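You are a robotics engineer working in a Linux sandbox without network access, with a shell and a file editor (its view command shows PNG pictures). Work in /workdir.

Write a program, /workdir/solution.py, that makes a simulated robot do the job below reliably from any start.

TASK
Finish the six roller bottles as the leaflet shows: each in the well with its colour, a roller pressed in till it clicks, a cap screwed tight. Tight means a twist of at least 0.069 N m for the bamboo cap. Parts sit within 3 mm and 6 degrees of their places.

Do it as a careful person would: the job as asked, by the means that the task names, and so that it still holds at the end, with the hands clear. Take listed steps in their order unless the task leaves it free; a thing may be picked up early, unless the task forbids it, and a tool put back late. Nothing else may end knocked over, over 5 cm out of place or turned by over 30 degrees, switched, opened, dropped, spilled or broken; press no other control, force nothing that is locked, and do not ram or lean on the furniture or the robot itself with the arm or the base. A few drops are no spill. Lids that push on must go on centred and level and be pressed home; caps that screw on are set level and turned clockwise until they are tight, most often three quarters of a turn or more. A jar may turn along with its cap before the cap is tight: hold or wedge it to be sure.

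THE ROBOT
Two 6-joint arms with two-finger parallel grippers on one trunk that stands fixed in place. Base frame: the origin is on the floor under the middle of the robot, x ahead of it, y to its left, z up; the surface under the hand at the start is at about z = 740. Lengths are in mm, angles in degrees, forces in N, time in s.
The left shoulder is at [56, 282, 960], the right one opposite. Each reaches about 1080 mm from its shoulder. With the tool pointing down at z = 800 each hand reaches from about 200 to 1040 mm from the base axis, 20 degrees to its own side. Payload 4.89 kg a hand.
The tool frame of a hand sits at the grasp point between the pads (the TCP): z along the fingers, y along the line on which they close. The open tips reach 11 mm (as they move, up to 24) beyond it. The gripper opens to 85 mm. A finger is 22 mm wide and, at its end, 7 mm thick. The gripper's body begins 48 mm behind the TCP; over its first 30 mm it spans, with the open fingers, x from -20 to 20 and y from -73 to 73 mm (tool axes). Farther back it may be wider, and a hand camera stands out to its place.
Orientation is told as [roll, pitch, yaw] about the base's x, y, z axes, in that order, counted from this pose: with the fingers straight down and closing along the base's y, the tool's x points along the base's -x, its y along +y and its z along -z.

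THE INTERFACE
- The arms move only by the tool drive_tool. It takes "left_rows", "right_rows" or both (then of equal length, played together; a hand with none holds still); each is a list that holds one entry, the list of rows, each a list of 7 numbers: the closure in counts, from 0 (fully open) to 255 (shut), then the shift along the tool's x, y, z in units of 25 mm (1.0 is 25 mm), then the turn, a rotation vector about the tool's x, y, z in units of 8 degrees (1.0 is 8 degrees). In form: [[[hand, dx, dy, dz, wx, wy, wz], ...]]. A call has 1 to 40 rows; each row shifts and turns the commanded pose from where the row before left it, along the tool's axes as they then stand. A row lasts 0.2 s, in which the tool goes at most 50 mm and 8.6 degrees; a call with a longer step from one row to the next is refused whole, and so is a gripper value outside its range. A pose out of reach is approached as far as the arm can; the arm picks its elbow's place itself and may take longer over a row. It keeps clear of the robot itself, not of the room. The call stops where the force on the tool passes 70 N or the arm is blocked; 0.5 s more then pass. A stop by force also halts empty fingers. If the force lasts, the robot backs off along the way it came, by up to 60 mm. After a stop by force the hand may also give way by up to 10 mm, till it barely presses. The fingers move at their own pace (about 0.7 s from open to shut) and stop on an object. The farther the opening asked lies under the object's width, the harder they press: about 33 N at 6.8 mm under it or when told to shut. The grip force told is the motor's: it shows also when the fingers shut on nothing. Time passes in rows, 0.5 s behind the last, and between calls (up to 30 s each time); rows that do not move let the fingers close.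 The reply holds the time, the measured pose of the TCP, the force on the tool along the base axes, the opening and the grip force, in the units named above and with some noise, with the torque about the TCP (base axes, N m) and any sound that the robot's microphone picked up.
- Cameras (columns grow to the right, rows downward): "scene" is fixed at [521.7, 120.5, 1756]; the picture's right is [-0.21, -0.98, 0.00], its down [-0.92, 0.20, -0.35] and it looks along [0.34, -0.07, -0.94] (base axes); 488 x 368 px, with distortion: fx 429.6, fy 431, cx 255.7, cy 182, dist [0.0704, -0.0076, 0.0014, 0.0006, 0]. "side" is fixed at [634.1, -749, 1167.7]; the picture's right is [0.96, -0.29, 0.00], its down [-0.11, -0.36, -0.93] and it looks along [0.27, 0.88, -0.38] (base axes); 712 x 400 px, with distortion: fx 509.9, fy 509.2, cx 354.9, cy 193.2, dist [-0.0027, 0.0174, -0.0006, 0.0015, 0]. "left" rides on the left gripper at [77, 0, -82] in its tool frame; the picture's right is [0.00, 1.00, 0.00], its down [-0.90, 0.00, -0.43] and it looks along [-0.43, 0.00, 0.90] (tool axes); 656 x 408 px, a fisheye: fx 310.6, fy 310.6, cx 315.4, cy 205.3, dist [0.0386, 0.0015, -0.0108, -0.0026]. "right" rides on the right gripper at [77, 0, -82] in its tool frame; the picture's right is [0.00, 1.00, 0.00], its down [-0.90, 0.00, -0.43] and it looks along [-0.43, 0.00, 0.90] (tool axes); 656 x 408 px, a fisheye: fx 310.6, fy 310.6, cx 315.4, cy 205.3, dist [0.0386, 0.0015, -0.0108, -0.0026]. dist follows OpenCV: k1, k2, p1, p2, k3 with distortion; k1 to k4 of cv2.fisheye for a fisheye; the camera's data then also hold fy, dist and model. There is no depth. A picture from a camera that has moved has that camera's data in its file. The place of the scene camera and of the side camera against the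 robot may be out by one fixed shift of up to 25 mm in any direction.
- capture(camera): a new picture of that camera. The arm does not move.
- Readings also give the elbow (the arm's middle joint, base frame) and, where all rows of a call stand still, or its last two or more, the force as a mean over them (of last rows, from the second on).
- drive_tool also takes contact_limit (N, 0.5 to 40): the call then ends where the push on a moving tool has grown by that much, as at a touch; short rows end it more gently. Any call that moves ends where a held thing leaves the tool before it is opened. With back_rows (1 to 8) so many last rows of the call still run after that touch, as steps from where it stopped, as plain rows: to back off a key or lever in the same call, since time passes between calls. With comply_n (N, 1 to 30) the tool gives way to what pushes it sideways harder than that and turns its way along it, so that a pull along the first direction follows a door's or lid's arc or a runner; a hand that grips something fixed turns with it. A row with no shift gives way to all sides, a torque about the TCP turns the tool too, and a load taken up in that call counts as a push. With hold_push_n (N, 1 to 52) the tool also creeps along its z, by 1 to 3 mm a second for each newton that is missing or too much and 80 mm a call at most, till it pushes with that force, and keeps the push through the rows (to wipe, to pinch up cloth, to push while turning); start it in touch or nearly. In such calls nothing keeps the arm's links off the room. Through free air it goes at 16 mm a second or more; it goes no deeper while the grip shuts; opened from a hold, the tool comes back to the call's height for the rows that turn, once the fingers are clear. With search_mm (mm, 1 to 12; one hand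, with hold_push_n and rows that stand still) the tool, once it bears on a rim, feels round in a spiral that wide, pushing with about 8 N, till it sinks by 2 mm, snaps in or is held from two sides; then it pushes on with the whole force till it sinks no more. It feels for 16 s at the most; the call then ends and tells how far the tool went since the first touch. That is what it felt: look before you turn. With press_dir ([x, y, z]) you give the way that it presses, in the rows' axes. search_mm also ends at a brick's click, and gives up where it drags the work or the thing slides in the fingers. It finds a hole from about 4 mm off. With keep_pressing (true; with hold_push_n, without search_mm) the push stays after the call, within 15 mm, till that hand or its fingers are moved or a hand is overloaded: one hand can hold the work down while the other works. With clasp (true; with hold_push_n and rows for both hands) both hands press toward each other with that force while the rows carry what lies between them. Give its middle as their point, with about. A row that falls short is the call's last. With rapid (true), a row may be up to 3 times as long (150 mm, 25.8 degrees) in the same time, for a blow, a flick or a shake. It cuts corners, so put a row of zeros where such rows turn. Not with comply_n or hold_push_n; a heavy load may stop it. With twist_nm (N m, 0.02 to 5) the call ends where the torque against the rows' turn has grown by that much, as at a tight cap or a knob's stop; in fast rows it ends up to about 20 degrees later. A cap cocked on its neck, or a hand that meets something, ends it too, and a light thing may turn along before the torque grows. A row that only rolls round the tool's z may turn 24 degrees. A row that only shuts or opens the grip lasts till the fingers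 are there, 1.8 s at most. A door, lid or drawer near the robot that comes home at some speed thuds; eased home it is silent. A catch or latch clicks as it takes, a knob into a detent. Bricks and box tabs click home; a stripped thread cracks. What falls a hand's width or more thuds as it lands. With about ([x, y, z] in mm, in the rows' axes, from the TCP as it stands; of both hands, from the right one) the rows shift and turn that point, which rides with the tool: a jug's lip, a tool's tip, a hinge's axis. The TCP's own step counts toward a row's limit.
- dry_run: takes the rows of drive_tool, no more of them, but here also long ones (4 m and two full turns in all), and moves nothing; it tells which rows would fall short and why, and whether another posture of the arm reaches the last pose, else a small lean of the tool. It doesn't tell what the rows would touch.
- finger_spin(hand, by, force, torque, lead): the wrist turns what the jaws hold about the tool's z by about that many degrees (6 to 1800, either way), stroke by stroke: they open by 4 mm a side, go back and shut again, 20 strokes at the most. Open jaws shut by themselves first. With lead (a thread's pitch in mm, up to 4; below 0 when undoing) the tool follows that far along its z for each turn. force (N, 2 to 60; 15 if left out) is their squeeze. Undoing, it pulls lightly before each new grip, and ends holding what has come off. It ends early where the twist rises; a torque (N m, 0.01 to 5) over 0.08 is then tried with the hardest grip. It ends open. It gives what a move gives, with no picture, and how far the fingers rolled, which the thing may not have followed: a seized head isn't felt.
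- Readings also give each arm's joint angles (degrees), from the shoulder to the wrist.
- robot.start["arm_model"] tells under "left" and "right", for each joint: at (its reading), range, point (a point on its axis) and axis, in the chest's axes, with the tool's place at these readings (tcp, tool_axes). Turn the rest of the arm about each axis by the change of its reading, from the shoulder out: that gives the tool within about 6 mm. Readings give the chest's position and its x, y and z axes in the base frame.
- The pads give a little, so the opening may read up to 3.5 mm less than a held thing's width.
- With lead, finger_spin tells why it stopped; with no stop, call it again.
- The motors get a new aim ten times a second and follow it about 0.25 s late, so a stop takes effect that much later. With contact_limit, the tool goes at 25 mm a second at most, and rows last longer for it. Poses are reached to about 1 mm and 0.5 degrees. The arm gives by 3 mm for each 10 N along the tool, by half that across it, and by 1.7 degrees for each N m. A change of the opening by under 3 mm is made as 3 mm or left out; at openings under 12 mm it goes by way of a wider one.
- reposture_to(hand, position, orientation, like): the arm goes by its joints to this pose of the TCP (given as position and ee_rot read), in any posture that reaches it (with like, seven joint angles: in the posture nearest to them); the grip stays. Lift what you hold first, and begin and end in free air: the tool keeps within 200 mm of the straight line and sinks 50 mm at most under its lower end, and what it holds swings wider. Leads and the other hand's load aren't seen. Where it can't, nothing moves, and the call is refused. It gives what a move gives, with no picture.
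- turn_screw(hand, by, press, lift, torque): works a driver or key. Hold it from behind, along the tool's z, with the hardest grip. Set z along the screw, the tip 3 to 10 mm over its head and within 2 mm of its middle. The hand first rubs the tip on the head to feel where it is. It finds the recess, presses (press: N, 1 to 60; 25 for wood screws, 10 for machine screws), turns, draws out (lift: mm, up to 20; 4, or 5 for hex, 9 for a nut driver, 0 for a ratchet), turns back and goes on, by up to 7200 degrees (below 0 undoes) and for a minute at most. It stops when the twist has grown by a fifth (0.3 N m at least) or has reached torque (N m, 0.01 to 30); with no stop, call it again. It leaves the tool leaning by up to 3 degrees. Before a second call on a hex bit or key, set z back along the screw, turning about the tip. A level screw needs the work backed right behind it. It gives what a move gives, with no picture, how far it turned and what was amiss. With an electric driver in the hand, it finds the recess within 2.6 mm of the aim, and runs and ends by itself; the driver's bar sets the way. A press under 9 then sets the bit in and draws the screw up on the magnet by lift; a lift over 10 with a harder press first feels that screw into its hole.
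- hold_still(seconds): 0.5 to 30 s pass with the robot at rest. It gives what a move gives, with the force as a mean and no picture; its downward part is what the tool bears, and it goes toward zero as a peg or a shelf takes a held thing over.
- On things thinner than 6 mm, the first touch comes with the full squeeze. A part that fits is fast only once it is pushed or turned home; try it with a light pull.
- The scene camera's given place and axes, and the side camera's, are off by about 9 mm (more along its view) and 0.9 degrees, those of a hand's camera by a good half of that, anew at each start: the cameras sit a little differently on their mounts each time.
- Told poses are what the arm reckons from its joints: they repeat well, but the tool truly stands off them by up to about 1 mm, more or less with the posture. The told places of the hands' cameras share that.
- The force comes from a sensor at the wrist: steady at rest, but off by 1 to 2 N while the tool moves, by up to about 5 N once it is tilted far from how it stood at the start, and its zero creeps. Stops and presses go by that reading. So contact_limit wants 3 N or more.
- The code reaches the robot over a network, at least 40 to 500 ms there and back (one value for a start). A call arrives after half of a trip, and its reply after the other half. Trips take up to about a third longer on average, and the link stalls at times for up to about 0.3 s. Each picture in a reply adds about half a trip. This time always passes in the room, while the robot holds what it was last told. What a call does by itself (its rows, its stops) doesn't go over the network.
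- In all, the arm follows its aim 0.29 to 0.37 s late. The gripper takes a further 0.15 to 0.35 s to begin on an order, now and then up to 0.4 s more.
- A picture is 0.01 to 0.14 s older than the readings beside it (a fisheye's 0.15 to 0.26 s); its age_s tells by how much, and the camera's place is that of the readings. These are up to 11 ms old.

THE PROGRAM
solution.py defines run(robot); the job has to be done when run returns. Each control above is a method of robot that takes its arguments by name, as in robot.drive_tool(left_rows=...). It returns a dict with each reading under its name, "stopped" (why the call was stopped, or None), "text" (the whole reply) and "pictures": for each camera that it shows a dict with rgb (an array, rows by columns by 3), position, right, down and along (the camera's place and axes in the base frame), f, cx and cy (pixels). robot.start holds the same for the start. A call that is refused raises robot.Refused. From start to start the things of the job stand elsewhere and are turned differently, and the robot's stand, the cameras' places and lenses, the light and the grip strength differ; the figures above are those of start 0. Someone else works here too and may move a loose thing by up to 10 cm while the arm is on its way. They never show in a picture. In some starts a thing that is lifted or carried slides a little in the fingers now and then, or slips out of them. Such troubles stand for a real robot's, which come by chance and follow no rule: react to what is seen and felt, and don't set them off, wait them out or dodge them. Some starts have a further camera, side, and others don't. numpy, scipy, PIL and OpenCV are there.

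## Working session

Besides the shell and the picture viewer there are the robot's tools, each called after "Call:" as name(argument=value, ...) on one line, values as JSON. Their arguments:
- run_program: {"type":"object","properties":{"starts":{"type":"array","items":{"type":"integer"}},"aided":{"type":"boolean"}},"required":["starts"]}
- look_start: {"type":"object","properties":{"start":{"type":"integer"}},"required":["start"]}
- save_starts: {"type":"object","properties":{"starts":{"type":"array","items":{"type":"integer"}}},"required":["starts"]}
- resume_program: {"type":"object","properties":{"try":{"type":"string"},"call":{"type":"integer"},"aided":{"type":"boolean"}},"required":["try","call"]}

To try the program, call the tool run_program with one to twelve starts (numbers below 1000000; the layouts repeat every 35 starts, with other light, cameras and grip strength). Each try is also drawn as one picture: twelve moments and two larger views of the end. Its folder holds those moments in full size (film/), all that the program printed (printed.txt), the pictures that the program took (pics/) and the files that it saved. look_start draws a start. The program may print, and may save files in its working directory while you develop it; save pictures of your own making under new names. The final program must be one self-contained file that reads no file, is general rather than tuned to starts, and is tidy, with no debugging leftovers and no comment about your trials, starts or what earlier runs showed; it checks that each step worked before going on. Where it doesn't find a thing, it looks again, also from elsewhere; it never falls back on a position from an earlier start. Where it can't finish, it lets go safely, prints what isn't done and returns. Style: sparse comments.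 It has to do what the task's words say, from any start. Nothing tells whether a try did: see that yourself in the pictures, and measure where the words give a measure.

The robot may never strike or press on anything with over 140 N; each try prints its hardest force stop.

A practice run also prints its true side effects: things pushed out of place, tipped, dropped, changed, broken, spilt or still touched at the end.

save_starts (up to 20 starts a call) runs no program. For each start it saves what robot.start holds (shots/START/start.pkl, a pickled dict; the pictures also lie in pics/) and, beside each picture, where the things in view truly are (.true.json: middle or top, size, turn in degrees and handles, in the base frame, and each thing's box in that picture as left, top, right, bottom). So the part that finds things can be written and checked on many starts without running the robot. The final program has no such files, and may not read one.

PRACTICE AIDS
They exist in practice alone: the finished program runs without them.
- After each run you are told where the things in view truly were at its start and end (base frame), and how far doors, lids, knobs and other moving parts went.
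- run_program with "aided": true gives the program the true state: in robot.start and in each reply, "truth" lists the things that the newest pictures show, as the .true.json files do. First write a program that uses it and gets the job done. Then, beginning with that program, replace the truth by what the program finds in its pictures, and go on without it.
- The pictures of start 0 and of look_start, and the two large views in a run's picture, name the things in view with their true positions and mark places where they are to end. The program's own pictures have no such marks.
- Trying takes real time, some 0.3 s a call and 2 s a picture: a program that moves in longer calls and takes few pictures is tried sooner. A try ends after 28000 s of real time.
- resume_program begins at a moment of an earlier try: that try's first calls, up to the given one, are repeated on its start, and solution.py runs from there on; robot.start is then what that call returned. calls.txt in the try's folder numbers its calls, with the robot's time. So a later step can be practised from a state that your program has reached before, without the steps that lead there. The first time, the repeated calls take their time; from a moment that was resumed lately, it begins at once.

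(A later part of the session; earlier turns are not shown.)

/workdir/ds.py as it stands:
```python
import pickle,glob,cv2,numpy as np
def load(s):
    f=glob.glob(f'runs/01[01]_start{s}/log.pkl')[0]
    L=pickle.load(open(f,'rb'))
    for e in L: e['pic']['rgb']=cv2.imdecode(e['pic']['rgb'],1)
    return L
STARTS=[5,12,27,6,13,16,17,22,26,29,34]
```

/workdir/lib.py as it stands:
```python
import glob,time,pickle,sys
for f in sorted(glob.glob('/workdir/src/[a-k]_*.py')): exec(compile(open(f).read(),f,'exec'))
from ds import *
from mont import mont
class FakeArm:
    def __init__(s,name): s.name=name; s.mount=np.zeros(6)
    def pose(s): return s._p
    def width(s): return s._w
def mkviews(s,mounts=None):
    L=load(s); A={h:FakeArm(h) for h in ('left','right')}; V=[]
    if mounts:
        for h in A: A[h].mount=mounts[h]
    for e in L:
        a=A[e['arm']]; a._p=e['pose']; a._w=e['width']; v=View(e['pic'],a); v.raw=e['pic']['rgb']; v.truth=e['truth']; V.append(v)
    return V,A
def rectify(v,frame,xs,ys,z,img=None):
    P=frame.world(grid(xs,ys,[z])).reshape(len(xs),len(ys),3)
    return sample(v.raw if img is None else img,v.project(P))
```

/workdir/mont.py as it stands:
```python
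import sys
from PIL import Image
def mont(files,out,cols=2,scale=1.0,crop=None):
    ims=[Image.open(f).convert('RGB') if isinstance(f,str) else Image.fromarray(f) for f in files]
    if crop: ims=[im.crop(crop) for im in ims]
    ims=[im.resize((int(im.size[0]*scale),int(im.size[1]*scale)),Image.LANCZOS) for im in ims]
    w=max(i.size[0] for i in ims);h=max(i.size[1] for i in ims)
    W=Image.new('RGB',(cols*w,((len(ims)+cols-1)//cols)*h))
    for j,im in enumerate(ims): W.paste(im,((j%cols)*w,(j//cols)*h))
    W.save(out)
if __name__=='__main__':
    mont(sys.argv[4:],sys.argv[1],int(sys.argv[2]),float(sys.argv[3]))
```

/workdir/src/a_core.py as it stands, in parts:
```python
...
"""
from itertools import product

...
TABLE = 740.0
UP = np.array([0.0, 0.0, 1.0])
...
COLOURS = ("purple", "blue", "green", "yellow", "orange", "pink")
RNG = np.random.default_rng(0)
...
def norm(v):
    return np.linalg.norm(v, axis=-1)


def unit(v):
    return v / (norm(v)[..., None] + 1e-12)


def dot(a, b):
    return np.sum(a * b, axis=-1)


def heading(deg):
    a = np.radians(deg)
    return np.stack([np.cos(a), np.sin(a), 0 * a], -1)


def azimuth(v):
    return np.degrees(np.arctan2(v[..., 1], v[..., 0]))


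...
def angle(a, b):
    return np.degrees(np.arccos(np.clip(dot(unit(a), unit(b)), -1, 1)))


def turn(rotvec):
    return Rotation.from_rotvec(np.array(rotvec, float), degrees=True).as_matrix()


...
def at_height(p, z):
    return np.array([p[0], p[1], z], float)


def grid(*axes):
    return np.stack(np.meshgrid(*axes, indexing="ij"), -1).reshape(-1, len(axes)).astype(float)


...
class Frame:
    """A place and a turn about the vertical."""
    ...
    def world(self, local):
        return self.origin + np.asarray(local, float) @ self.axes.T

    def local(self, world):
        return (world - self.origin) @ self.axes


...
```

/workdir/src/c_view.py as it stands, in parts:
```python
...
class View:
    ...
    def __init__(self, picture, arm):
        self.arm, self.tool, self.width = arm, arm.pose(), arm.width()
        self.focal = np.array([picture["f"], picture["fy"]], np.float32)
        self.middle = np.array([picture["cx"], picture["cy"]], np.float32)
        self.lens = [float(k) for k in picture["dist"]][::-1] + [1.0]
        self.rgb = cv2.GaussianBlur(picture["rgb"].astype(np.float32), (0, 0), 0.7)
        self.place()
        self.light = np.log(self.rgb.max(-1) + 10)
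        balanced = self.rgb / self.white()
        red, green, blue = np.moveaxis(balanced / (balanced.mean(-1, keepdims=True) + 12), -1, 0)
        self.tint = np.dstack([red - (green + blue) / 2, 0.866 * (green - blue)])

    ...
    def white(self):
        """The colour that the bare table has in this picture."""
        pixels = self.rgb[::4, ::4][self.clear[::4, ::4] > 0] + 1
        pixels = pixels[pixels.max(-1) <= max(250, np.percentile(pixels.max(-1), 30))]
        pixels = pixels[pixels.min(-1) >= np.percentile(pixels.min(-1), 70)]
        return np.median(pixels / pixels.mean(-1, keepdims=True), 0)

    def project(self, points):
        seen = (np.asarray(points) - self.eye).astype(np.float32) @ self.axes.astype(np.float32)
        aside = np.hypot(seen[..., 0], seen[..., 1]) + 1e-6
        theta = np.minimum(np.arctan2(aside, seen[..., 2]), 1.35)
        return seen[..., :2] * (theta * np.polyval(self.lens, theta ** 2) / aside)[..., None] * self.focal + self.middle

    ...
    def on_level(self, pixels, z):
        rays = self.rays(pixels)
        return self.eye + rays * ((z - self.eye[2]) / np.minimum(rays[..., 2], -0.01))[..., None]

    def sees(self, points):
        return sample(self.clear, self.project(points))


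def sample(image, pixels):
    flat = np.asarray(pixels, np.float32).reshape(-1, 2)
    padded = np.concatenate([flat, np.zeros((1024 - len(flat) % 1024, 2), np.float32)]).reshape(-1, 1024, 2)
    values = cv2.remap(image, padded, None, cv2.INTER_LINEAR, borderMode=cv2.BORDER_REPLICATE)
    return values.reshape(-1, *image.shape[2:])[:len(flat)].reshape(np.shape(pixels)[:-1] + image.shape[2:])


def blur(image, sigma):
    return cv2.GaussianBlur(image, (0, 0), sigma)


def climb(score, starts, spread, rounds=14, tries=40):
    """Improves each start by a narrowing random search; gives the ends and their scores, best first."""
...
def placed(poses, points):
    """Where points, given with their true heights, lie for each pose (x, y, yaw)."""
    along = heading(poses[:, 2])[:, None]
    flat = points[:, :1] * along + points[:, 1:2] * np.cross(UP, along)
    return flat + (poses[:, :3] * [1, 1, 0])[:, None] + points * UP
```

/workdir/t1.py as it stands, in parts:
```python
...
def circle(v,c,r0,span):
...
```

View /workdir/v/a.png

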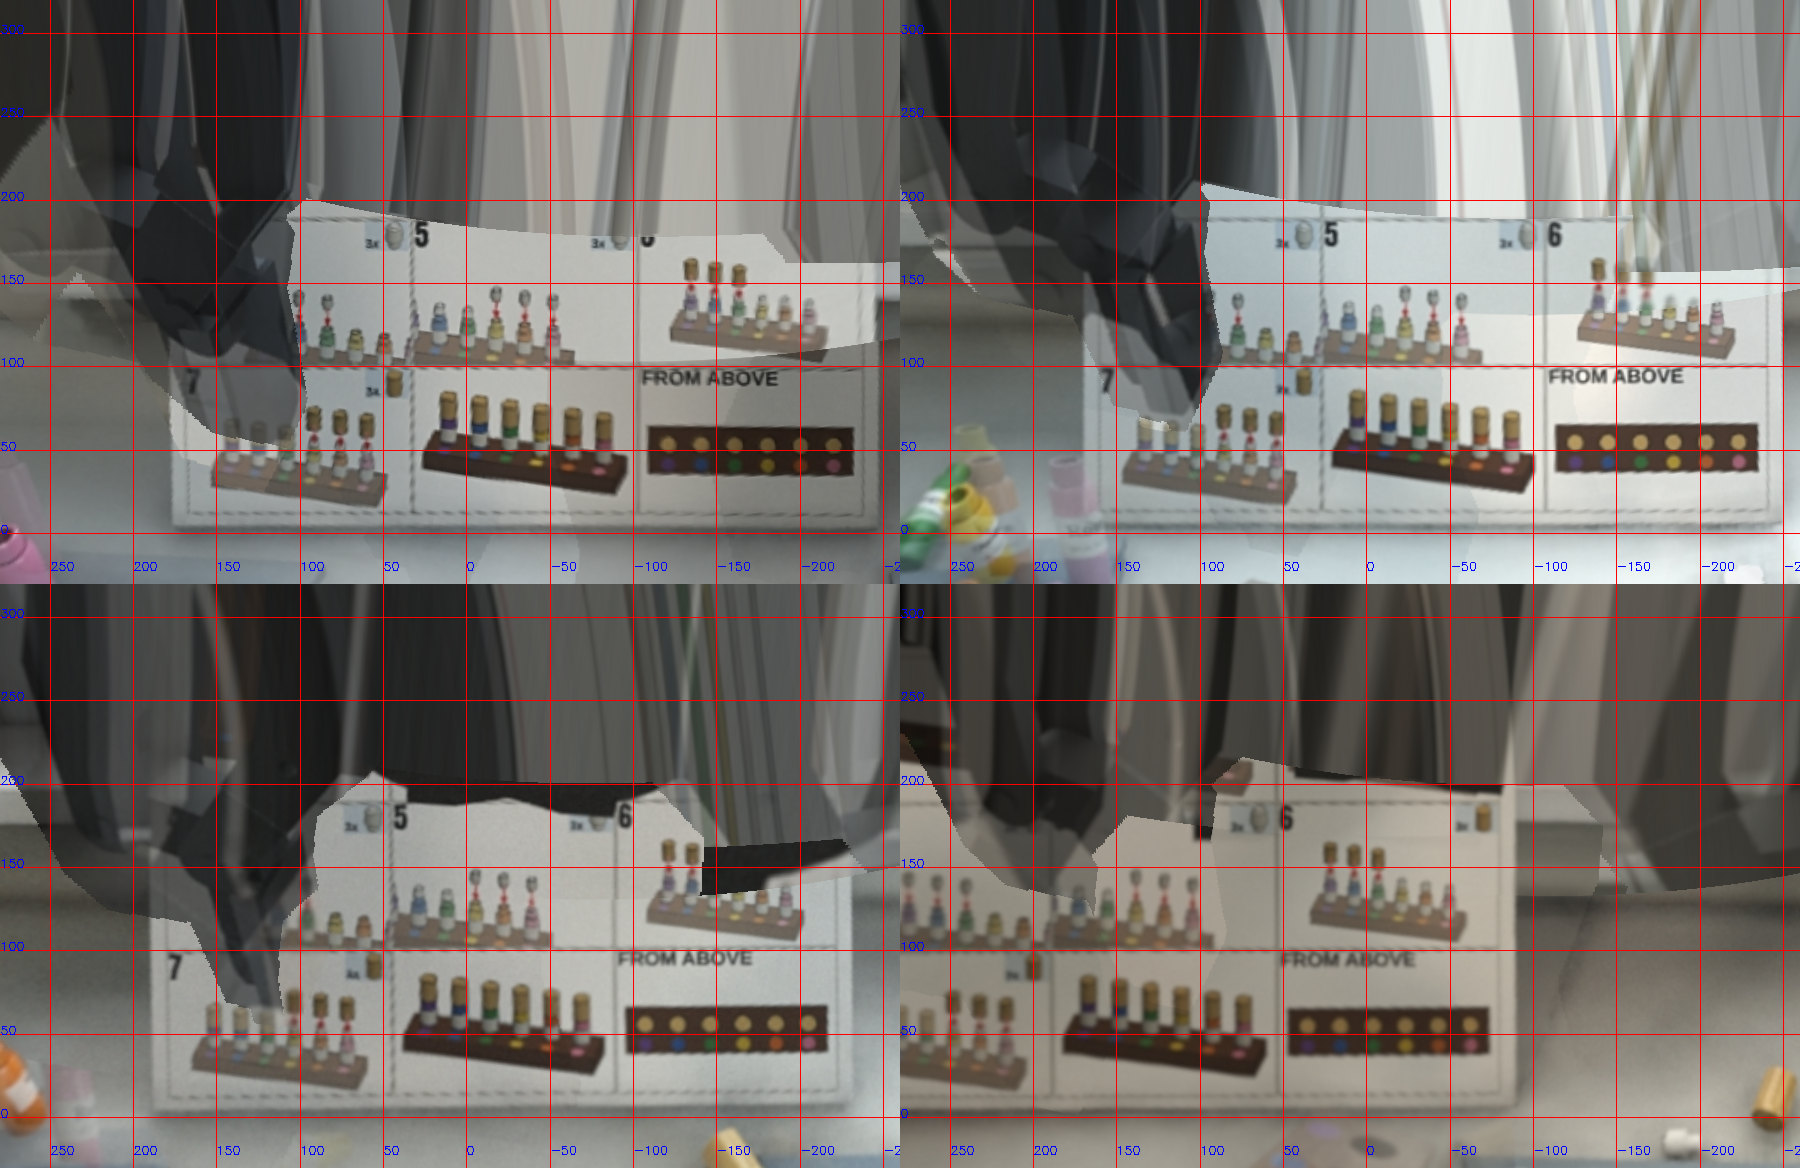

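```bash
cd /workdir && cat > src/e_fixed.py <<'E'


# ---------------------------------------------------------------- trays and leaflet

PLATE = TABLE + 8
LEAFLET_AXES = turn([0, -60, 0])


def polygon_edge(vertices, z, count=7):
    """Points along a counter-clockwise polygon, each with the direction that leads out of it."""
    first = np.array([at_height(v, z) for v in vertices])
    sides = np.roll(first, -1, 0) - first
    return np.array([(a + t * side, unit(np.cross(side, UP)))
                     for a, side in zip(first, sides) for t in np.linspace(0.1, 0.9, count)])


def rectangle_edge(x, y, z, half_x, half_y):
    return polygon_edge(np.array([(1, 1), (-1, 1), (-1, -1), (1, -1)]) * [half_x, half_y] + [x, y], z)


def hole_edges(centres, radius):
    return np.array([(c + radius * out, out) for c in centres for out in heading(np.arange(0, 360, 90.0))])


def edge_score(views, poses, edges, inset):
    """How clearly the edges run from dark to light, for each pose."""
    points = placed(poses, np.concatenate([edges[:, 0] + sign * inset * edges[:, 1] for sign in (-1, 1)]))
    total, seen = 0, 0.3 * len(edges)
    for view in views:
        layers = np.dstack([blur(view.light, inset / 3), view.clear])
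        inner, outer = np.split(sample(layers, view.project(points)), 2, axis=1)
        clear = inner[..., 1] * outer[..., 1]
        total = total + dot(np.tanh((outer[..., 0] - inner[..., 0]) / 0.3), clear)
        seen = seen + clear.sum(1)
    return total / seen


def find_fixture(views, edges, xs, ys, yaw):
    poses = grid(np.arange(*xs, 8), np.arange(*ys, 8), np.arange(-yaw, yaw + 1, 4))
    scores = np.concatenate([edge_score(views, part, edges, 6) for part in np.array_split(poses, 12)])
    poses, _ = climb(lambda q: edge_score(views, q, edges, 5), poses[np.argsort(-scores)[:25]], [4, 4, 2], 8)
    poses, scores = climb(lambda q: edge_score(views, q, edges, 1.5), poses[:4], [2, 2, 1])
    return Frame(at_height(poses[0], 0), poses[0, 2]), scores[0]


PLATE_EDGE = rectangle_edge(0, 0, PLATE, 127.5, 120)
LEFT_TRAY = np.concatenate([PLATE_EDGE, hole_edges(grid([-45, 45], [-65, 0, 65], [PLATE + 10]), 11)])
RIGHT_TRAY = np.concatenate([PLATE_EDGE, hole_edges(grid([-95, -40], [-65, 0, 65], [PLATE + 10]), 5.5)])
LEAFLET = np.concatenate([rectangle_edge(51, -134, 0, 14, 61),
                          polygon_edge([(60, 56), (38, 60), (24, -56), (47, -60)], 0),
                          polygon_edge([(48, 183), (28, 186), (17, 84), (37, 82)], 0)]) @ LEAFLET_AXES.T + [UP * TABLE, UP * 0]
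E
cat > t10.py <<'E'
from lib import *
cal=pickle.load(open('cal.pkl','rb'))
np.set_printoptions(suppress=True)
for s in STARTS:
    V,A=mkviews(s,cal[s]); t=time.time()
    lv=[V[i] for i in (0,7,8)]; rv=[V[i] for i in (18,19,20)]
    a=find_fixture(lv,LEFT_TRAY,(680,1020),(220,580),32); b=find_fixture(rv,RIGHT_TRAY,(680,1020),(-380,20),32); c=find_fixture([V[6],V[18]],LEAFLET,(900,1120),(-150,380),12)
    print(s,*[(f.origin[:2].round(1).tolist(),round(f.yaw,1),round(float(v),2)) for f,v in (a,b,c)],round(time.time()-t,1))
    cal[s]['fix']=[(f.origin,f.yaw) for f,v in (a,b,c)]
    if s in (5,12,13,17):
      for f,vs,x0,r in ((a[0],V[6:13],[-45,45],11),(b[0],V[18:37],[-95,-40],5.5)):
        def sc(Q):
            return np.array([edge_score(vs,q[None,:3],np.concatenate([rectangle_edge(0,0,746,*q[3:5]),hole_edges(grid(q[5:7],[-q[7],0,q[7]],[q[8]]),q[9])]),1)[0] for q in Q])
        blur_=blur; blur=lambda i,s:i
        for v in vs: v.lay=np.dstack([v.light,v.clear])
        def sc(Q):
            E=np.array([np.concatenate([rectangle_edge(0,0,746,*q[3:5]),hole_edges(grid(q[5:7],[-q[7],0,q[7]],[q[8]]),q[9])]) for q in Q])
            P=np.array([placed(q[None,:3],np.concatenate([e[:,0]-e[:,1],e[:,0]+e[:,1]]))[0] for q,e in zip(Q,E)]); t=0
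            for v in vs:
                i,o=np.split(sample(v.lay,v.project(P)),2,axis=1); t=t+dot(np.tanh((o[...,0]-i[...,0])/.5),i[...,1]*o[...,1])
            return t
        q=[[*f.origin[:2],f.yaw,127.5,120,*x0,65,758,r]]
        for k in range(3): q,v=climb(sc,q,[.5,.5,.2,.5,.5,.7,.7,.5,1.5,.3],rounds=12,tries=30)
        print('   ',q.round(1)); blur=blur_
pickle.dump(cal,open('cal.pkl','wb'))
E
python t10.py
```

```text
5 ([878.1, 287.3], -5.9, 0.33) ([865.4, -270.1], -0.2, 0.42) ([1032.5, -10.0], 0.5, 0.61) 1.9
    [[877.1 285.6  -5.8 126.3 121.9 -45.8  44.1  64.8 759.9  10.2]]
    [[ 865.9 -270.2   -0.1  126.   122.5  -95.7  -41.    65.1  756.8    4.4]]
12 ([748.9, 455.0], -3.1, 0.37) ([815.6, -72.0], -0.3, 0.46) ([964.7, 221.4], 2.1, 0.55) 2.1
    [[748.6 454.9  -3.7 127.1 121.9 -44.5  45.8  65.1 759.7  10.1]]
    [[814.8 -69.6   0.2 125.1 122.2 -94.6 -39.7  65.1 756.7   4.5]]
27 ([815.6, 389.2], -0.3, 0.35) ([815.8, -171.4], 0.2, 0.4) ([973.8, 77.9], -0.2, 0.66) 2.0
6 ([827.2, 303.3], -4.0, 0.41) ([815.5, -268.9], 0.1, 0.41) ([980.3, 10.1], -0.3, 0.64) 2.1
13 ([840.9, 300.1], -3.9, 0.39) ([865.6, -269.1], 0.0, 0.47) ([1016.2, 65.0], 1.6, 0.61) 2.1
    [[841.  298.7  -4.  126.8 121.9 -46.   43.8  65.  760.   10.4]]
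    [[ 866.1 -270.1   -0.1  126.9  121.9  -96.3  -41.1   65.1  756.9    4.9]]
16 ([810.7, 402.9], -2.1, 0.38) ([815.8, -170.8], -0.5, 0.45) ([980.6, 110.4], 0.0, 0.64) 2.1
17 ([822.5, 348.1], 5.1, 0.36) ([815.2, -220.1], 0.1, 0.48) ([979.7, 60.4], -0.2, 0.68) 2.2
    [[823.5 346.8   5.2 127.5 121.8 -46.5  43.3  65.  759.8  10.3]]
    [[ 816.6 -219.9    0.2  127.9  122.6  -96.7  -41.7   65.1  756.9    4.7]]
22 ([815.6, 391.1], 0.0, 0.37) ([815.6, -170.2], -0.0, 0.46) ([980.3, 110.7], -0.0, 0.61) 2.0
26 ([795.7, 384.0], -2.0, 0.37) ([815.3, -171.2], -0.0, 0.49) ([964.4, 113.9], 1.2, 0.56) 2.0
29 ([799.9, 391.4], 15.3, 0.42) ([815.5, -170.8], -0.3, 0.46) ([979.5, 110.5], -0.1, 0.62) 1.9
34 ([800.5, 397.1], -0.5, 0.36) ([815.6, -171.0], 0.1, 0.53) ([973.4, 43.0], -0.9, 0.58) 1.9
```

```bash
cd /workdir
cat > t11.py <<'E'
from lib import *
cal=pickle.load(open('cal.pkl','rb'))
np.set_printoptions(suppress=True,linewidth=200)
caps=[];rol=[]
for s in STARTS:
    V,A=mkviews(s,cal[s]); B=Frame(*cal[s]['block'])
    t=sample(V[1].tint,V[1].project(B.world(DOTS)))
    o={}
    for v in V[6:13]+V[17:]:
        for T in v.truth:
            c=np.array(T['centre']); n=T['name'].split()[0]
            if n in COLOURS:
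                if T['tilt']>5: continue
                c=c+UP*10
            if norm(c-v.eye)<380 and v.sees(c)>.9:
                p=sample(v.tint,v.project(c+RNG.uniform(-4,4,(40,3))*[1,1,4 if n in COLOURS else 1])); p=p[np.argsort(norm(p))[28 if n in COLOURS else 20]]
                o.setdefault(n,[]).append((azimuth(p),norm(p)))
    print(s,'white',V[1].white().round(2),V[22].white().round(2),np.std([v.white() for v in V[17:]],0).round(2),'dots',azimuth(t).round(),norm(t).round(2))
    print('    ',' '.join('%s %d/%.2f'%(k[:3],*np.median(o[k],0)) for k in COLOURS+('bottle','bamboo','steel') if k in o), 'cap range',np.percentile(o['bamboo'],[5,95],axis=0).round(2).tolist())
    P=[t for t in V[18].truth if 'bottle' not in t['name']]
    for i in (21,23,25,27):
        for v in V[i:i+2]:
            c=v.on_level(v.middle,750); T=min([t for t in v.truth if 'bottle' not in t['name']],key=lambda t:norm(c-t['centre']))
            px=v.project(np.array(T['centre'])); im=cv2.getRectSubPix(v.raw,(72,72),tuple(map(float,px)))
            (caps if 'cap' in T['name'] else rol).append(im)
mont(caps+rol,'v/a.png',12,2)
E
python t11.py
```

```text
5 white [1.   1.01 0.99] [1. 1. 1.] [0.01 0.   0.01] dots [ -96. -140.  123.   49.   24.  -20.] [0.49 0.74 0.57 0.9  1.04 0.42]
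     blu -140/0.78 gre 127/0.60 yel 49/0.84 ora 23/1.01 pin -27/0.39 bot 21/0.37 bam 37/0.43 ste -121/0.02 cap range [[35.43, 0.35], [40.33, 0.48]]
12 white [1.02 1.02 0.95] [1.03 1.02 0.95] [0. 0. 0.] dots [ -94. -141.  126.   52.   27.  -28.] [0.55 0.81 0.61 0.85 0.93 0.32]
     pur -92/0.47 blu -139/0.68 ora 22/0.97 pin -14/0.41 bot 19/0.28 bam 38/0.43 ste -125/0.02 cap range [[37.15, 0.34], [42.85, 0.49]]
27 white [1.   1.01 0.99] [0.98 1.02 1.  ] [0. 0. 0.] dots [ -95. -143.  126.   54.   29.  -34.] [0.53 0.83 0.65 0.75 0.86 0.26]
     pur -97/0.47 blu -141/0.79 gre 123/0.57 ora 22/0.93 pin -25/0.37 bot 21/0.46 bam 40/0.37 ste -76/0.02 cap range [[36.2, 0.3], [43.93, 0.42]]
6 white [1.04 1.01 0.95] [1.   1.01 0.99] [0. 0. 0.] dots [ -94. -143.  125.   60.   30.  -35.] [0.51 0.8  0.63 0.66 0.82 0.26]
     pur -93/0.48 blu -139/0.77 yel 47/0.82 ora 23/0.90 pin -20/0.39 bot 21/0.48 bam 40/0.36 ste -121/0.02 cap range [[37.33, 0.21], [51.23, 0.48]]
13 white [0.96 1.01 1.03] [1.   1.01 0.99] [0.01 0.   0.01] dots [ -96. -142.  127.   52.   27.  -31.] [0.48 0.79 0.61 0.87 1.01 0.34]
     pur -97/0.49 gre 124/0.61 yel 50/0.84 ora 23/0.97 pin -17/0.41 bot 20/0.42 bam 37/0.38 ste -115/0.02 cap range [[34.45, 0.27], [40.28, 0.47]]
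16 white [0.98 1.01 1.01] [0.97 1.   1.03] [0. 0. 0.] dots [ -95. -141.  126.   51.   25.  -27.] [0.5  0.79 0.6  0.85 1.   0.37]
     pur -98/0.47 gre 126/0.56 yel 47/0.87 pin -21/0.39 bot 21/0.47 bam 38/0.39 ste -82/0.01 cap range [[34.81, 0.29], [40.08, 0.45]]
17 white [0.96 1.02 1.02] [1.   1.01 0.99] [0.01 0.   0.01] dots [-100. -142.  128.   52.   27.  -28.] [0.53 0.85 0.63 0.79 0.92 0.32]
     pur -99/0.51 yel 47/0.84 ora 22/0.97 pin -17/0.44 bot 20/0.37 bam 38/0.39 ste -95/0.02 cap range [[37.2, 0.26], [54.18, 0.47]]
22 white [1.01 1.01 0.98] [0.97 1.01 1.02] [0.01 0.   0.01] dots [ -94. -140.  125.   50.   24.  -22.] [0.48 0.74 0.59 0.86 0.98 0.38]
     pur -100/0.54 gre 126/0.60 yel 51/0.84 ora 24/0.96 pin -24/0.37 bot 19/0.34 bam 38/0.40 ste -137/0.02 cap range [[34.85, 0.32], [41.21, 0.52]]
26 white [0.99 1.01 1.  ] [0.96 1.01 1.03] [0.01 0.   0.01] dots [-101. -142.  128.   53.   27.  -26.] [0.48 0.83 0.67 0.79 0.9  0.32]
     pur -94/0.48 gre 127/0.57 yel 46/0.85 ora 23/0.94 pin -18/0.39 bot 20/0.47 bam 39/0.38 ste 7/0.02 cap range [[36.45, 0.3], [42.0, 0.46]]
29 white [1.   1.01 0.99] [0.99 1.   1.  ] [0.01 0.   0.  ] dots [-102. -141.  129.   59.   29.  -53.] [0.53 0.89 0.66 0.57 0.68 0.07]
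     pur -96/0.44 blu -140/0.72 gre 124/0.62 pin -24/0.38 bot 20/0.39 bam 39/0.39 ste -88/0.02 cap range [[37.52, 0.3], [42.84, 0.44]]
34 white [1.01 1.03 0.97] [1.02 1.01 0.97] [0.04 0.   0.04] dots [ -98. -144.  126.   55.   31.  -42.] [0.26 0.82 0.65 0.79 0.85 0.22]
     pur -96/0.45 blu -139/0.74 yel 49/0.84 pin -20/0.40 bot 22/0.50 bam 38/0.41 ste -115/0.05 cap range [[34.18, 0.26], [56.31, 0.53]]
```

View /workdir/v/a.png

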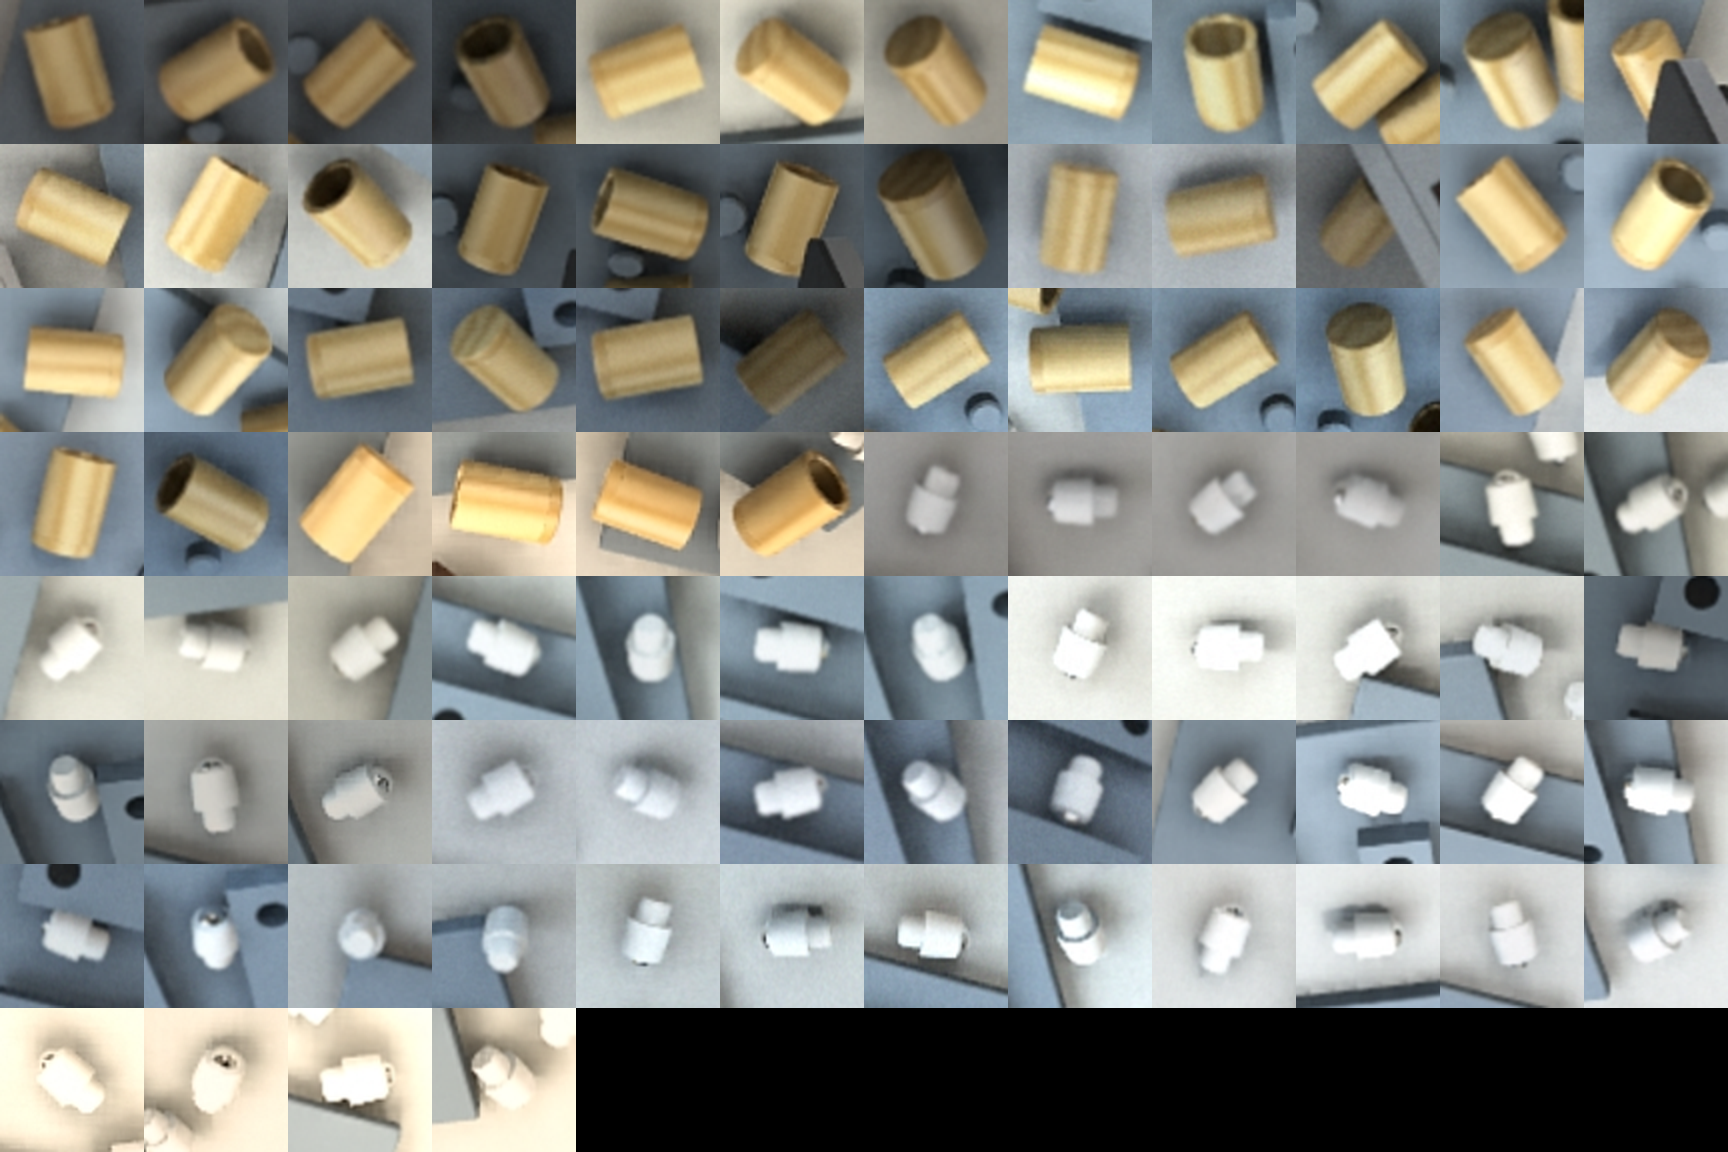

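```bash
cd /workdir && cat > src/f_parts.py <<'E'


# ---------------------------------------------------------------- loose parts

@cache
def outline_table(profile):
    """For every 4 degrees between axis and line of sight: points of the outline and their normals."""
    stations = np.linspace(profile[0][0], profile[-1][0], 129)[:, None, None]
    skin = (np.interp(stations, *zip(*profile)) * heading(np.arange(0, 360, 3.0)) + stations * UP).reshape(-1, 3)
    table = []
    for theta in range(0, 181, 4):
        axes = turn([0, theta, 0])
        seen = skin @ axes
        flat = 200 + 5 * seen[:, :2] / (1 - seen[:, 2:] / 170)
        image = np.zeros((400, 400), np.uint8)
        image[tuple(flat.round().astype(int).T[::-1])] = 1
        image = cv2.dilate(image, cv2.getStructuringElement(cv2.MORPH_ELLIPSE, (7, 7)))
        ring = max(cv2.findContours(image, cv2.RETR_EXTERNAL, cv2.CHAIN_APPROX_NONE)[0], key=len)[:, 0]
        picks = np.linspace(0, len(ring), 36, endpoint=False).astype(int)
        along = unit(ring[(picks + 5) % len(ring)] - ring[picks - 5].astype(float))
        table.append([skin[norm(flat - ring[picks, None]).argmin(1)], along[:, ::-1] * [-1, 1] @ axes[:, :2].T])
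    return np.array(table, np.float32)


class Kind:
    """A kind of part: its radius along the axis from foot to top, its colour and its hollow end."""

    def __init__(self, name, profile, hue=None, strength=None, hollow=0):
        self.name, self.profile, self.hue, self.strength, self.hollow = name, profile, hue, strength, hollow
        self.half, self.radius = -profile[0][0], max(radius for _, radius in profile)

    def likeness(self, view):
        if self.hue is None:
            return 4 * np.log(view.rgb.min(-1) + 10)
        along, across = np.moveaxis(view.tint @ turn(UP * self.hue)[:2, :2] / self.strength, -1, 0)
        spread = 0.25 if 0 < self.hue < 60 else 0.5
        return np.clip(along, 0, 1) * np.exp(-(across / spread / np.maximum(along, 0.6)) ** 2)

    def layers(self, view, inset):
        if (self, inset) not in view.layers:
            stack = np.dstack([self.likeness(view), view.light]).astype(np.float32)
            view.layers[self, inset] = np.dstack([blur(stack, inset / 2), view.clear])
        return view.layers[self, inset]

    def drop(self, axis):
        """How far the lowest point lies under the centre."""
        rise = axis[..., 2:]
        stations, radii = np.array(self.profile + ((self.half, 0),)).T
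        return np.max(radii * np.sqrt(1.000001 - rise ** 2) - stations * rise, -1)

    def score(self, views, poses, inset=0.8):
        """How well each pose (centre and axis) matches the outlines in the views."""
        centre, axis = poses[:, None, :3], unit(poses[:, 3:])
        total, seen = 0, 10
        for view in views:
            toward = unit(view.eye - poses[:, :3])
            side = unit(np.cross(axis, toward))
            basis = np.stack([np.cross(side, axis), side, axis], 1).astype(np.float32)
            points, normals = outline_table(self.profile)[np.rint(angle(axis, toward) / 4).astype(int)].swapaxes(0, 1)
            layers = self.layers(view, inset)
            inner, outer = (sample(layers, view.project(centre + (points + d * normals) @ basis)) for d in (-inset, inset))
            clear, step = inner[..., 2] * outer[..., 2], inner - outer
            shade = np.tanh(np.abs(step[..., 1]) / 0.2)
            total = total + dot(0.8 * np.tanh(1.5 * step[..., 0]).clip(-0.25) + 0.2 * shade, clear)
            seen = seen + clear.sum(1)
            if self.hollow:
                facing = dot(axis, toward) * self.hollow
                rim = self.profile[0 if self.hollow < 0 else -1][1] - 1.2
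                face = grid([0], [-rim, rim, -3, 3], [self.half]) * np.sign(facing * self.hollow)[:, None, None]
                light = sample(self.layers(view, 0.8), view.project(centre + face @ basis))
                dark = np.tanh((light[:, :2, 1].mean(1) - light[:, 2:, 1].mean(1) - 0.2) / 0.2)
                total = total + 0.15 * dark * np.tanh(3 * facing) ** 3 * clear.sum(1) * light[..., 2].min(1)
        return total / seen


BOTTLE_PROFILE = ((-32, 10), (22, 10), (22.1, 7.2), (32, 7.2))
BOTTLES = [Kind(f"{colour} bottle", BOTTLE_PROFILE, hue, strength, hollow=1) for colour, hue, strength in (
    ("purple", -96, 0.48), ("blue", -140, 0.76), ("green", 126, 0.6),
    ("yellow", 49, 0.85), ("orange", 23, 0.96), ("pink", -24, 0.38))]
ROLLER = Kind("roller", ((-11, 4.9), (-3.6, 4.9), (-3.5, 7.2), (9, 6)))
CAP = Kind("cap", ((-15, 10.5), (14, 10.5), (15, 9.7)), 40, 0.4, hollow=-1)


class Part:
    def __init__(self, kind, centre, axis, score=1.0, lead=1.0):
        self.kind, self.centre, self.axis = kind, np.array(centre, float), unit(np.array(axis, float))
        self.score, self.lead = score, lead

    def distance(self, points):
        along = (points - self.centre) @ self.axis
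        aside = np.sqrt(np.maximum(norm(points - self.centre) ** 2 - along ** 2, 0))
        return outside(np.stack([np.abs(along) - self.kind.half, aside - self.kind.radius], -1))


def outside(excess):
    return norm(np.maximum(excess, 0)) + np.minimum(excess.max(-1), 0)


def fit_part(kind, views, spot):
    """The best pose of a part that rests near a spot; its lead is that over the reversed pose."""
    level = heading(np.arange(0, 360, 30.0))
    axes = unit(np.concatenate([level, level[::2] + 0.7 * UP, [UP, UP, -UP]]))
    slides = np.linspace(-1, 1, 5)[:, None, None] * (kind.half - kind.radius) * axes * [1, 1, 0]
    centres = spot + UP * kind.drop(axes)[:, None] + slides
    poses = np.concatenate([centres, np.broadcast_to(axes, centres.shape)], -1)
    poses = poses[kind.score(views, poses.reshape(-1, 6), 3).reshape(5, -1).argmax(0), np.arange(len(axes))]
    poses, _ = climb(lambda q: kind.score(views, q, 2), poses, [3, 3, 3, 0.2, 0.2, 0.2], 6, 30)
    poses = np.concatenate([poses[:3], poses[:3] * [1, 1, 1, -1, -1, -1]])
    poses, scores = climb(lambda q: kind.score(views, q), poses, [1.3, 1.3, 1.3, 0.12, 0.12, 0.12], 18)
    reverse = scores[poses[:, 3:] @ poses[0, 3:] < 0].max(initial=0)
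    return Part(kind, poses[0, :3], poses[0, 3:], scores[0], scores[0] - reverse)


def likely_spots(kind, views, floor):
    """Places on a 2 mm grid of floor points where the views agree that such a part may lie."""
    total, seen = 0, 1e-3
    for view in views:
        like, _, clear = np.moveaxis(sample(kind.layers(view, 0.8), view.project(floor + UP * kind.radius)), -1, 0)
        like = blur(like, 2) if kind.hue else np.tanh(2.5 * (blur(like, 1.5) - blur(like, 4)))
        weight = cv2.erode(clear, np.ones((7, 7))) * (300 / norm(floor - view.eye)) ** 4
        total, seen = total + weight * like, seen + weight
    heat = total / seen
    peaks = (heat == ndimage.maximum_filter(heat, 7)) & (heat > 0.25)
    return floor[peaks][np.argsort(-heat[peaks])], np.sort(heat[peaks])[::-1]
E
sed -i 's/^from itertools import product/from functools import cache\nfrom itertools import product/' src/a_core.py
sed -i 's/^        self.place()\n        self.light//; s/^        self.light = np.log(self.rgb.max(-1) + 10)/        self.layers = {}\n        self.light = np.log(self.rgb.max(-1) + 10)/' src/c_view.py
cat >> lib.py <<'E'
def draw(v,part,size=72,scale=2,txt=None):
    k=part.kind; tw=unit(v.eye-part.centre); sd=unit(np.cross(part.axis,tw)); B=np.stack([np.cross(sd,part.axis),sd,part.axis])
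    pts=outline_table(k.profile)[int(round(angle(part.axis,tw)/4))][0]@B+part.centre
    c=v.project(part.centre); im=cv2.resize(cv2.getRectSubPix(v.raw,(size,size),tuple(map(float,c))),None,fx=scale,fy=scale,interpolation=cv2.INTER_CUBIC)
    f=lambda P:tuple(((v.project(P)-c)*scale+(size*scale-1)/2).round().astype(int).tolist())
    for p in pts: cv2.circle(im,f(p),1,(255,0,0),-1)
    cv2.circle(im,f(part.centre+part.axis*k.half),2,(0,200,0),-1)
    if txt: cv2.putText(im,txt,(1,11),0,.38,(0,0,255))
    return im
np.set_printoptions(suppress=True,linewidth=200)
E
cat > t12.py <<'E'
from lib import *
cal=pickle.load(open('cal.pkl','rb'))
ims=[];E=[]
for s in STARTS:
    V,A=mkviews(s,cal[s]); tray=Frame(*cal[s]['fix'][1])
    for i in range(21,len(V)-1,2):
        vs=V[i:i+2]
        c=vs[0].on_level(vs[0].middle,750); T=min([t for t in vs[1].truth if 'bottle' not in t['name']],key=lambda t:norm(c-t['centre']))
        k=CAP if 'cap' in T['name'] else ROLLER; c=np.array(T['centre'])
        spot=at_height(c+RNG.normal(size=3)*2,748 if (np.abs(tray.local(c)[:2])<[125,120]).all() else 740)
        t=time.time(); p=fit_part(k,vs,spot); t=time.time()-t
        e=p.centre-c; dt=angle(p.axis,UP)-T['tilt']; E.append([k is CAP,*e,dt,p.score,p.lead,t])
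        if norm(e)>2.2 or abs(dt)>6 or p.lead<0.03 or p.score<.45:
            print(s,i,k.name,e.round(1),T['tilt'],round(dt),'%.2f %.2f'%(p.score,p.lead)); ims+=[draw(v,p,txt=f'{s}/{i} {p.score:.2f} {p.lead:.2f}') for v in vs]
E=np.array(E)
for k in (0,1): print(np.percentile(E[E[:,0]==k],[5,50,95],axis=0).round(2))
mont(ims,'v/a.png',12)
E
python t12.py
```

```text
5 21 roller [-0.2 -0.8  0. ] 94 -9 0.69 0.11
5 25 roller [-0.  -0.7  0.2] 94 -9 0.66 0.10
5 29 roller [-0.4 -0.9  0.6] 94 -13 0.77 0.08
5 33 roller [ 0.3 -0.7 -0.3] 94 -12 0.84 0.03
5 35 cap [ 0.  -0.6 -0.3] 90 0 0.69 0.03
12 21 roller [ 0.9  0.1 -0.3] 94 -17 0.83 0.04
12 25 roller [ 1.1 -0.1 -0.9] 94 3 0.51 0.01
12 27 roller [0.5 1.  1.3] 94 -9 0.58 0.03
12 29 roller [ 0.1 -0.6  0.5] 94 -10 0.68 0.07
12 31 roller [-0.6 -0.1  1.1] 94 -9 0.59 0.03
12 33 roller [-0.2  1.4  3.5] 94 -51 0.67 0.00
27 21 roller [-0.5  0.2  0.4] 94 5 0.86 0.03
27 33 roller [-1.1  0.2  1.4] 94 -25 0.82 0.02
6 21 roller [-0.6  0.2 -0.2] 94 -10 0.52 0.16
6 29 roller [-0.2 -2.1  1.5] 94 50 0.59 0.01
6 35 cap [-0.1  0.4 -0.2] 90 1 0.56 0.00
13 23 cap [-0.  -0.4  0.3] 90 -1 0.65 0.02
13 25 roller [ 0.1 -0.6  1.2] 94 -14 0.61 0.04
13 27 cap [ 0.3 -0.   0.4] 90 1 0.70 0.01
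13 29 roller [-0.6 -0.1  0.6] 94 -10 0.57 0.10
13 31 cap [-0.1 -0.4 -0. ] 90 1 0.68 0.03
13 33 roller [-0.1 -0.7  1.7] 94 -15 0.80 0.01
16 21 roller [-0.4 -0.4  0.5] 94 -3 0.51 0.02
16 23 cap [ 0.3 -0.4  0. ] 90 0 0.53 0.01
16 27 roller [ 1.6 -2.5  5. ] 94 60 0.78 0.00
16 29 roller [ 1.6 -1.4  0.9] 94 51 0.64 0.02
16 33 roller [ 0.8 -0.7 -0.8] 94 11 0.82 0.03
17 29 roller [-0.8  0.3  8.2] 94 52 0.42 0.01
17 33 roller [-0.9  0.1  1.4] 94 -39 0.67 0.01
17 35 cap [-0.2  0.5  0.1] 90 -8 0.67 0.10
22 21 roller [0.6 1.6 1.5] 94 45 0.80 0.01
22 25 roller [-0.4  0.6  0.2] 176 -3 0.71 0.02
22 29 roller [ 2.   0.7 -0.4] 94 19 0.73 0.01
22 33 roller [-0.6 -1.2  1.5] 94 -26 0.84 0.03
22 35 roller [ 0.2 -1.1  0.9] 94 -23 0.80 0.01
26 21 roller [-1.  -0.3 -0.2] 94 -10 0.53 0.06
26 25 roller [-0.2 -1.3  3. ] 94 -58 0.68 0.00
26 29 roller [-1.5 -0.   4.1] 94 -50 0.42 0.00
26 31 roller [-0.8 -1.   1.1] 94 36 0.76 0.00
26 33 roller [-1.  -0.1  0.9] 94 -15 0.76 0.08
26 35 roller [-0.9  0.1  0.7] 94 -18 0.77 0.04
29 21 roller [-1.5  0.3  6.1] 94 -87 0.50 0.02
29 25 roller [-1.   0.1  2.8] 94 41 0.40 0.00
29 29 roller [0.2 1.6 7.4] 94 -53 0.37 0.01
29 31 roller [-0.4  1.4  0.5] 94 3 0.67 0.01
29 33 roller [-0.3  0.6 -0.3] 94 14 0.66 0.05
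29 35 cap [-1.3  3.7  2.5] 90 -65 0.40 0.05
34 21 roller [-0.2 -1.4  1.6] 94 -16 0.56 0.03
34 23 cap [-0.1 -0.9  0.6] 89 0 0.53 0.00
34 29 roller [-0.7 -0.4  0.3] 94 -10 0.57 0.05
34 31 roller [-0.1 -1.2  0.3] 94 -9 0.80 0.09
34 33 roller [-0.5 -1.5  1.2] 94 -25 0.79 0.05
[[  0.    -1.04  -1.47  -0.41 -51.86   0.42   0.     0.13]
 [  0.    -0.2   -0.14   0.57  -8.58   0.68   0.03   0.14]
 [  0.     1.27   1.36   5.4   50.03   0.85   0.1    0.15]]
[[ 1.   -0.81 -0.88 -0.82 -5.88  0.53  0.01  0.1 ]
 [ 1.   -0.11 -0.01  0.34 -0.02  0.66  0.07  0.1 ]
 [ 1.    0.53  1.06  1.14  2.87  0.7   0.17  0.12]]
```

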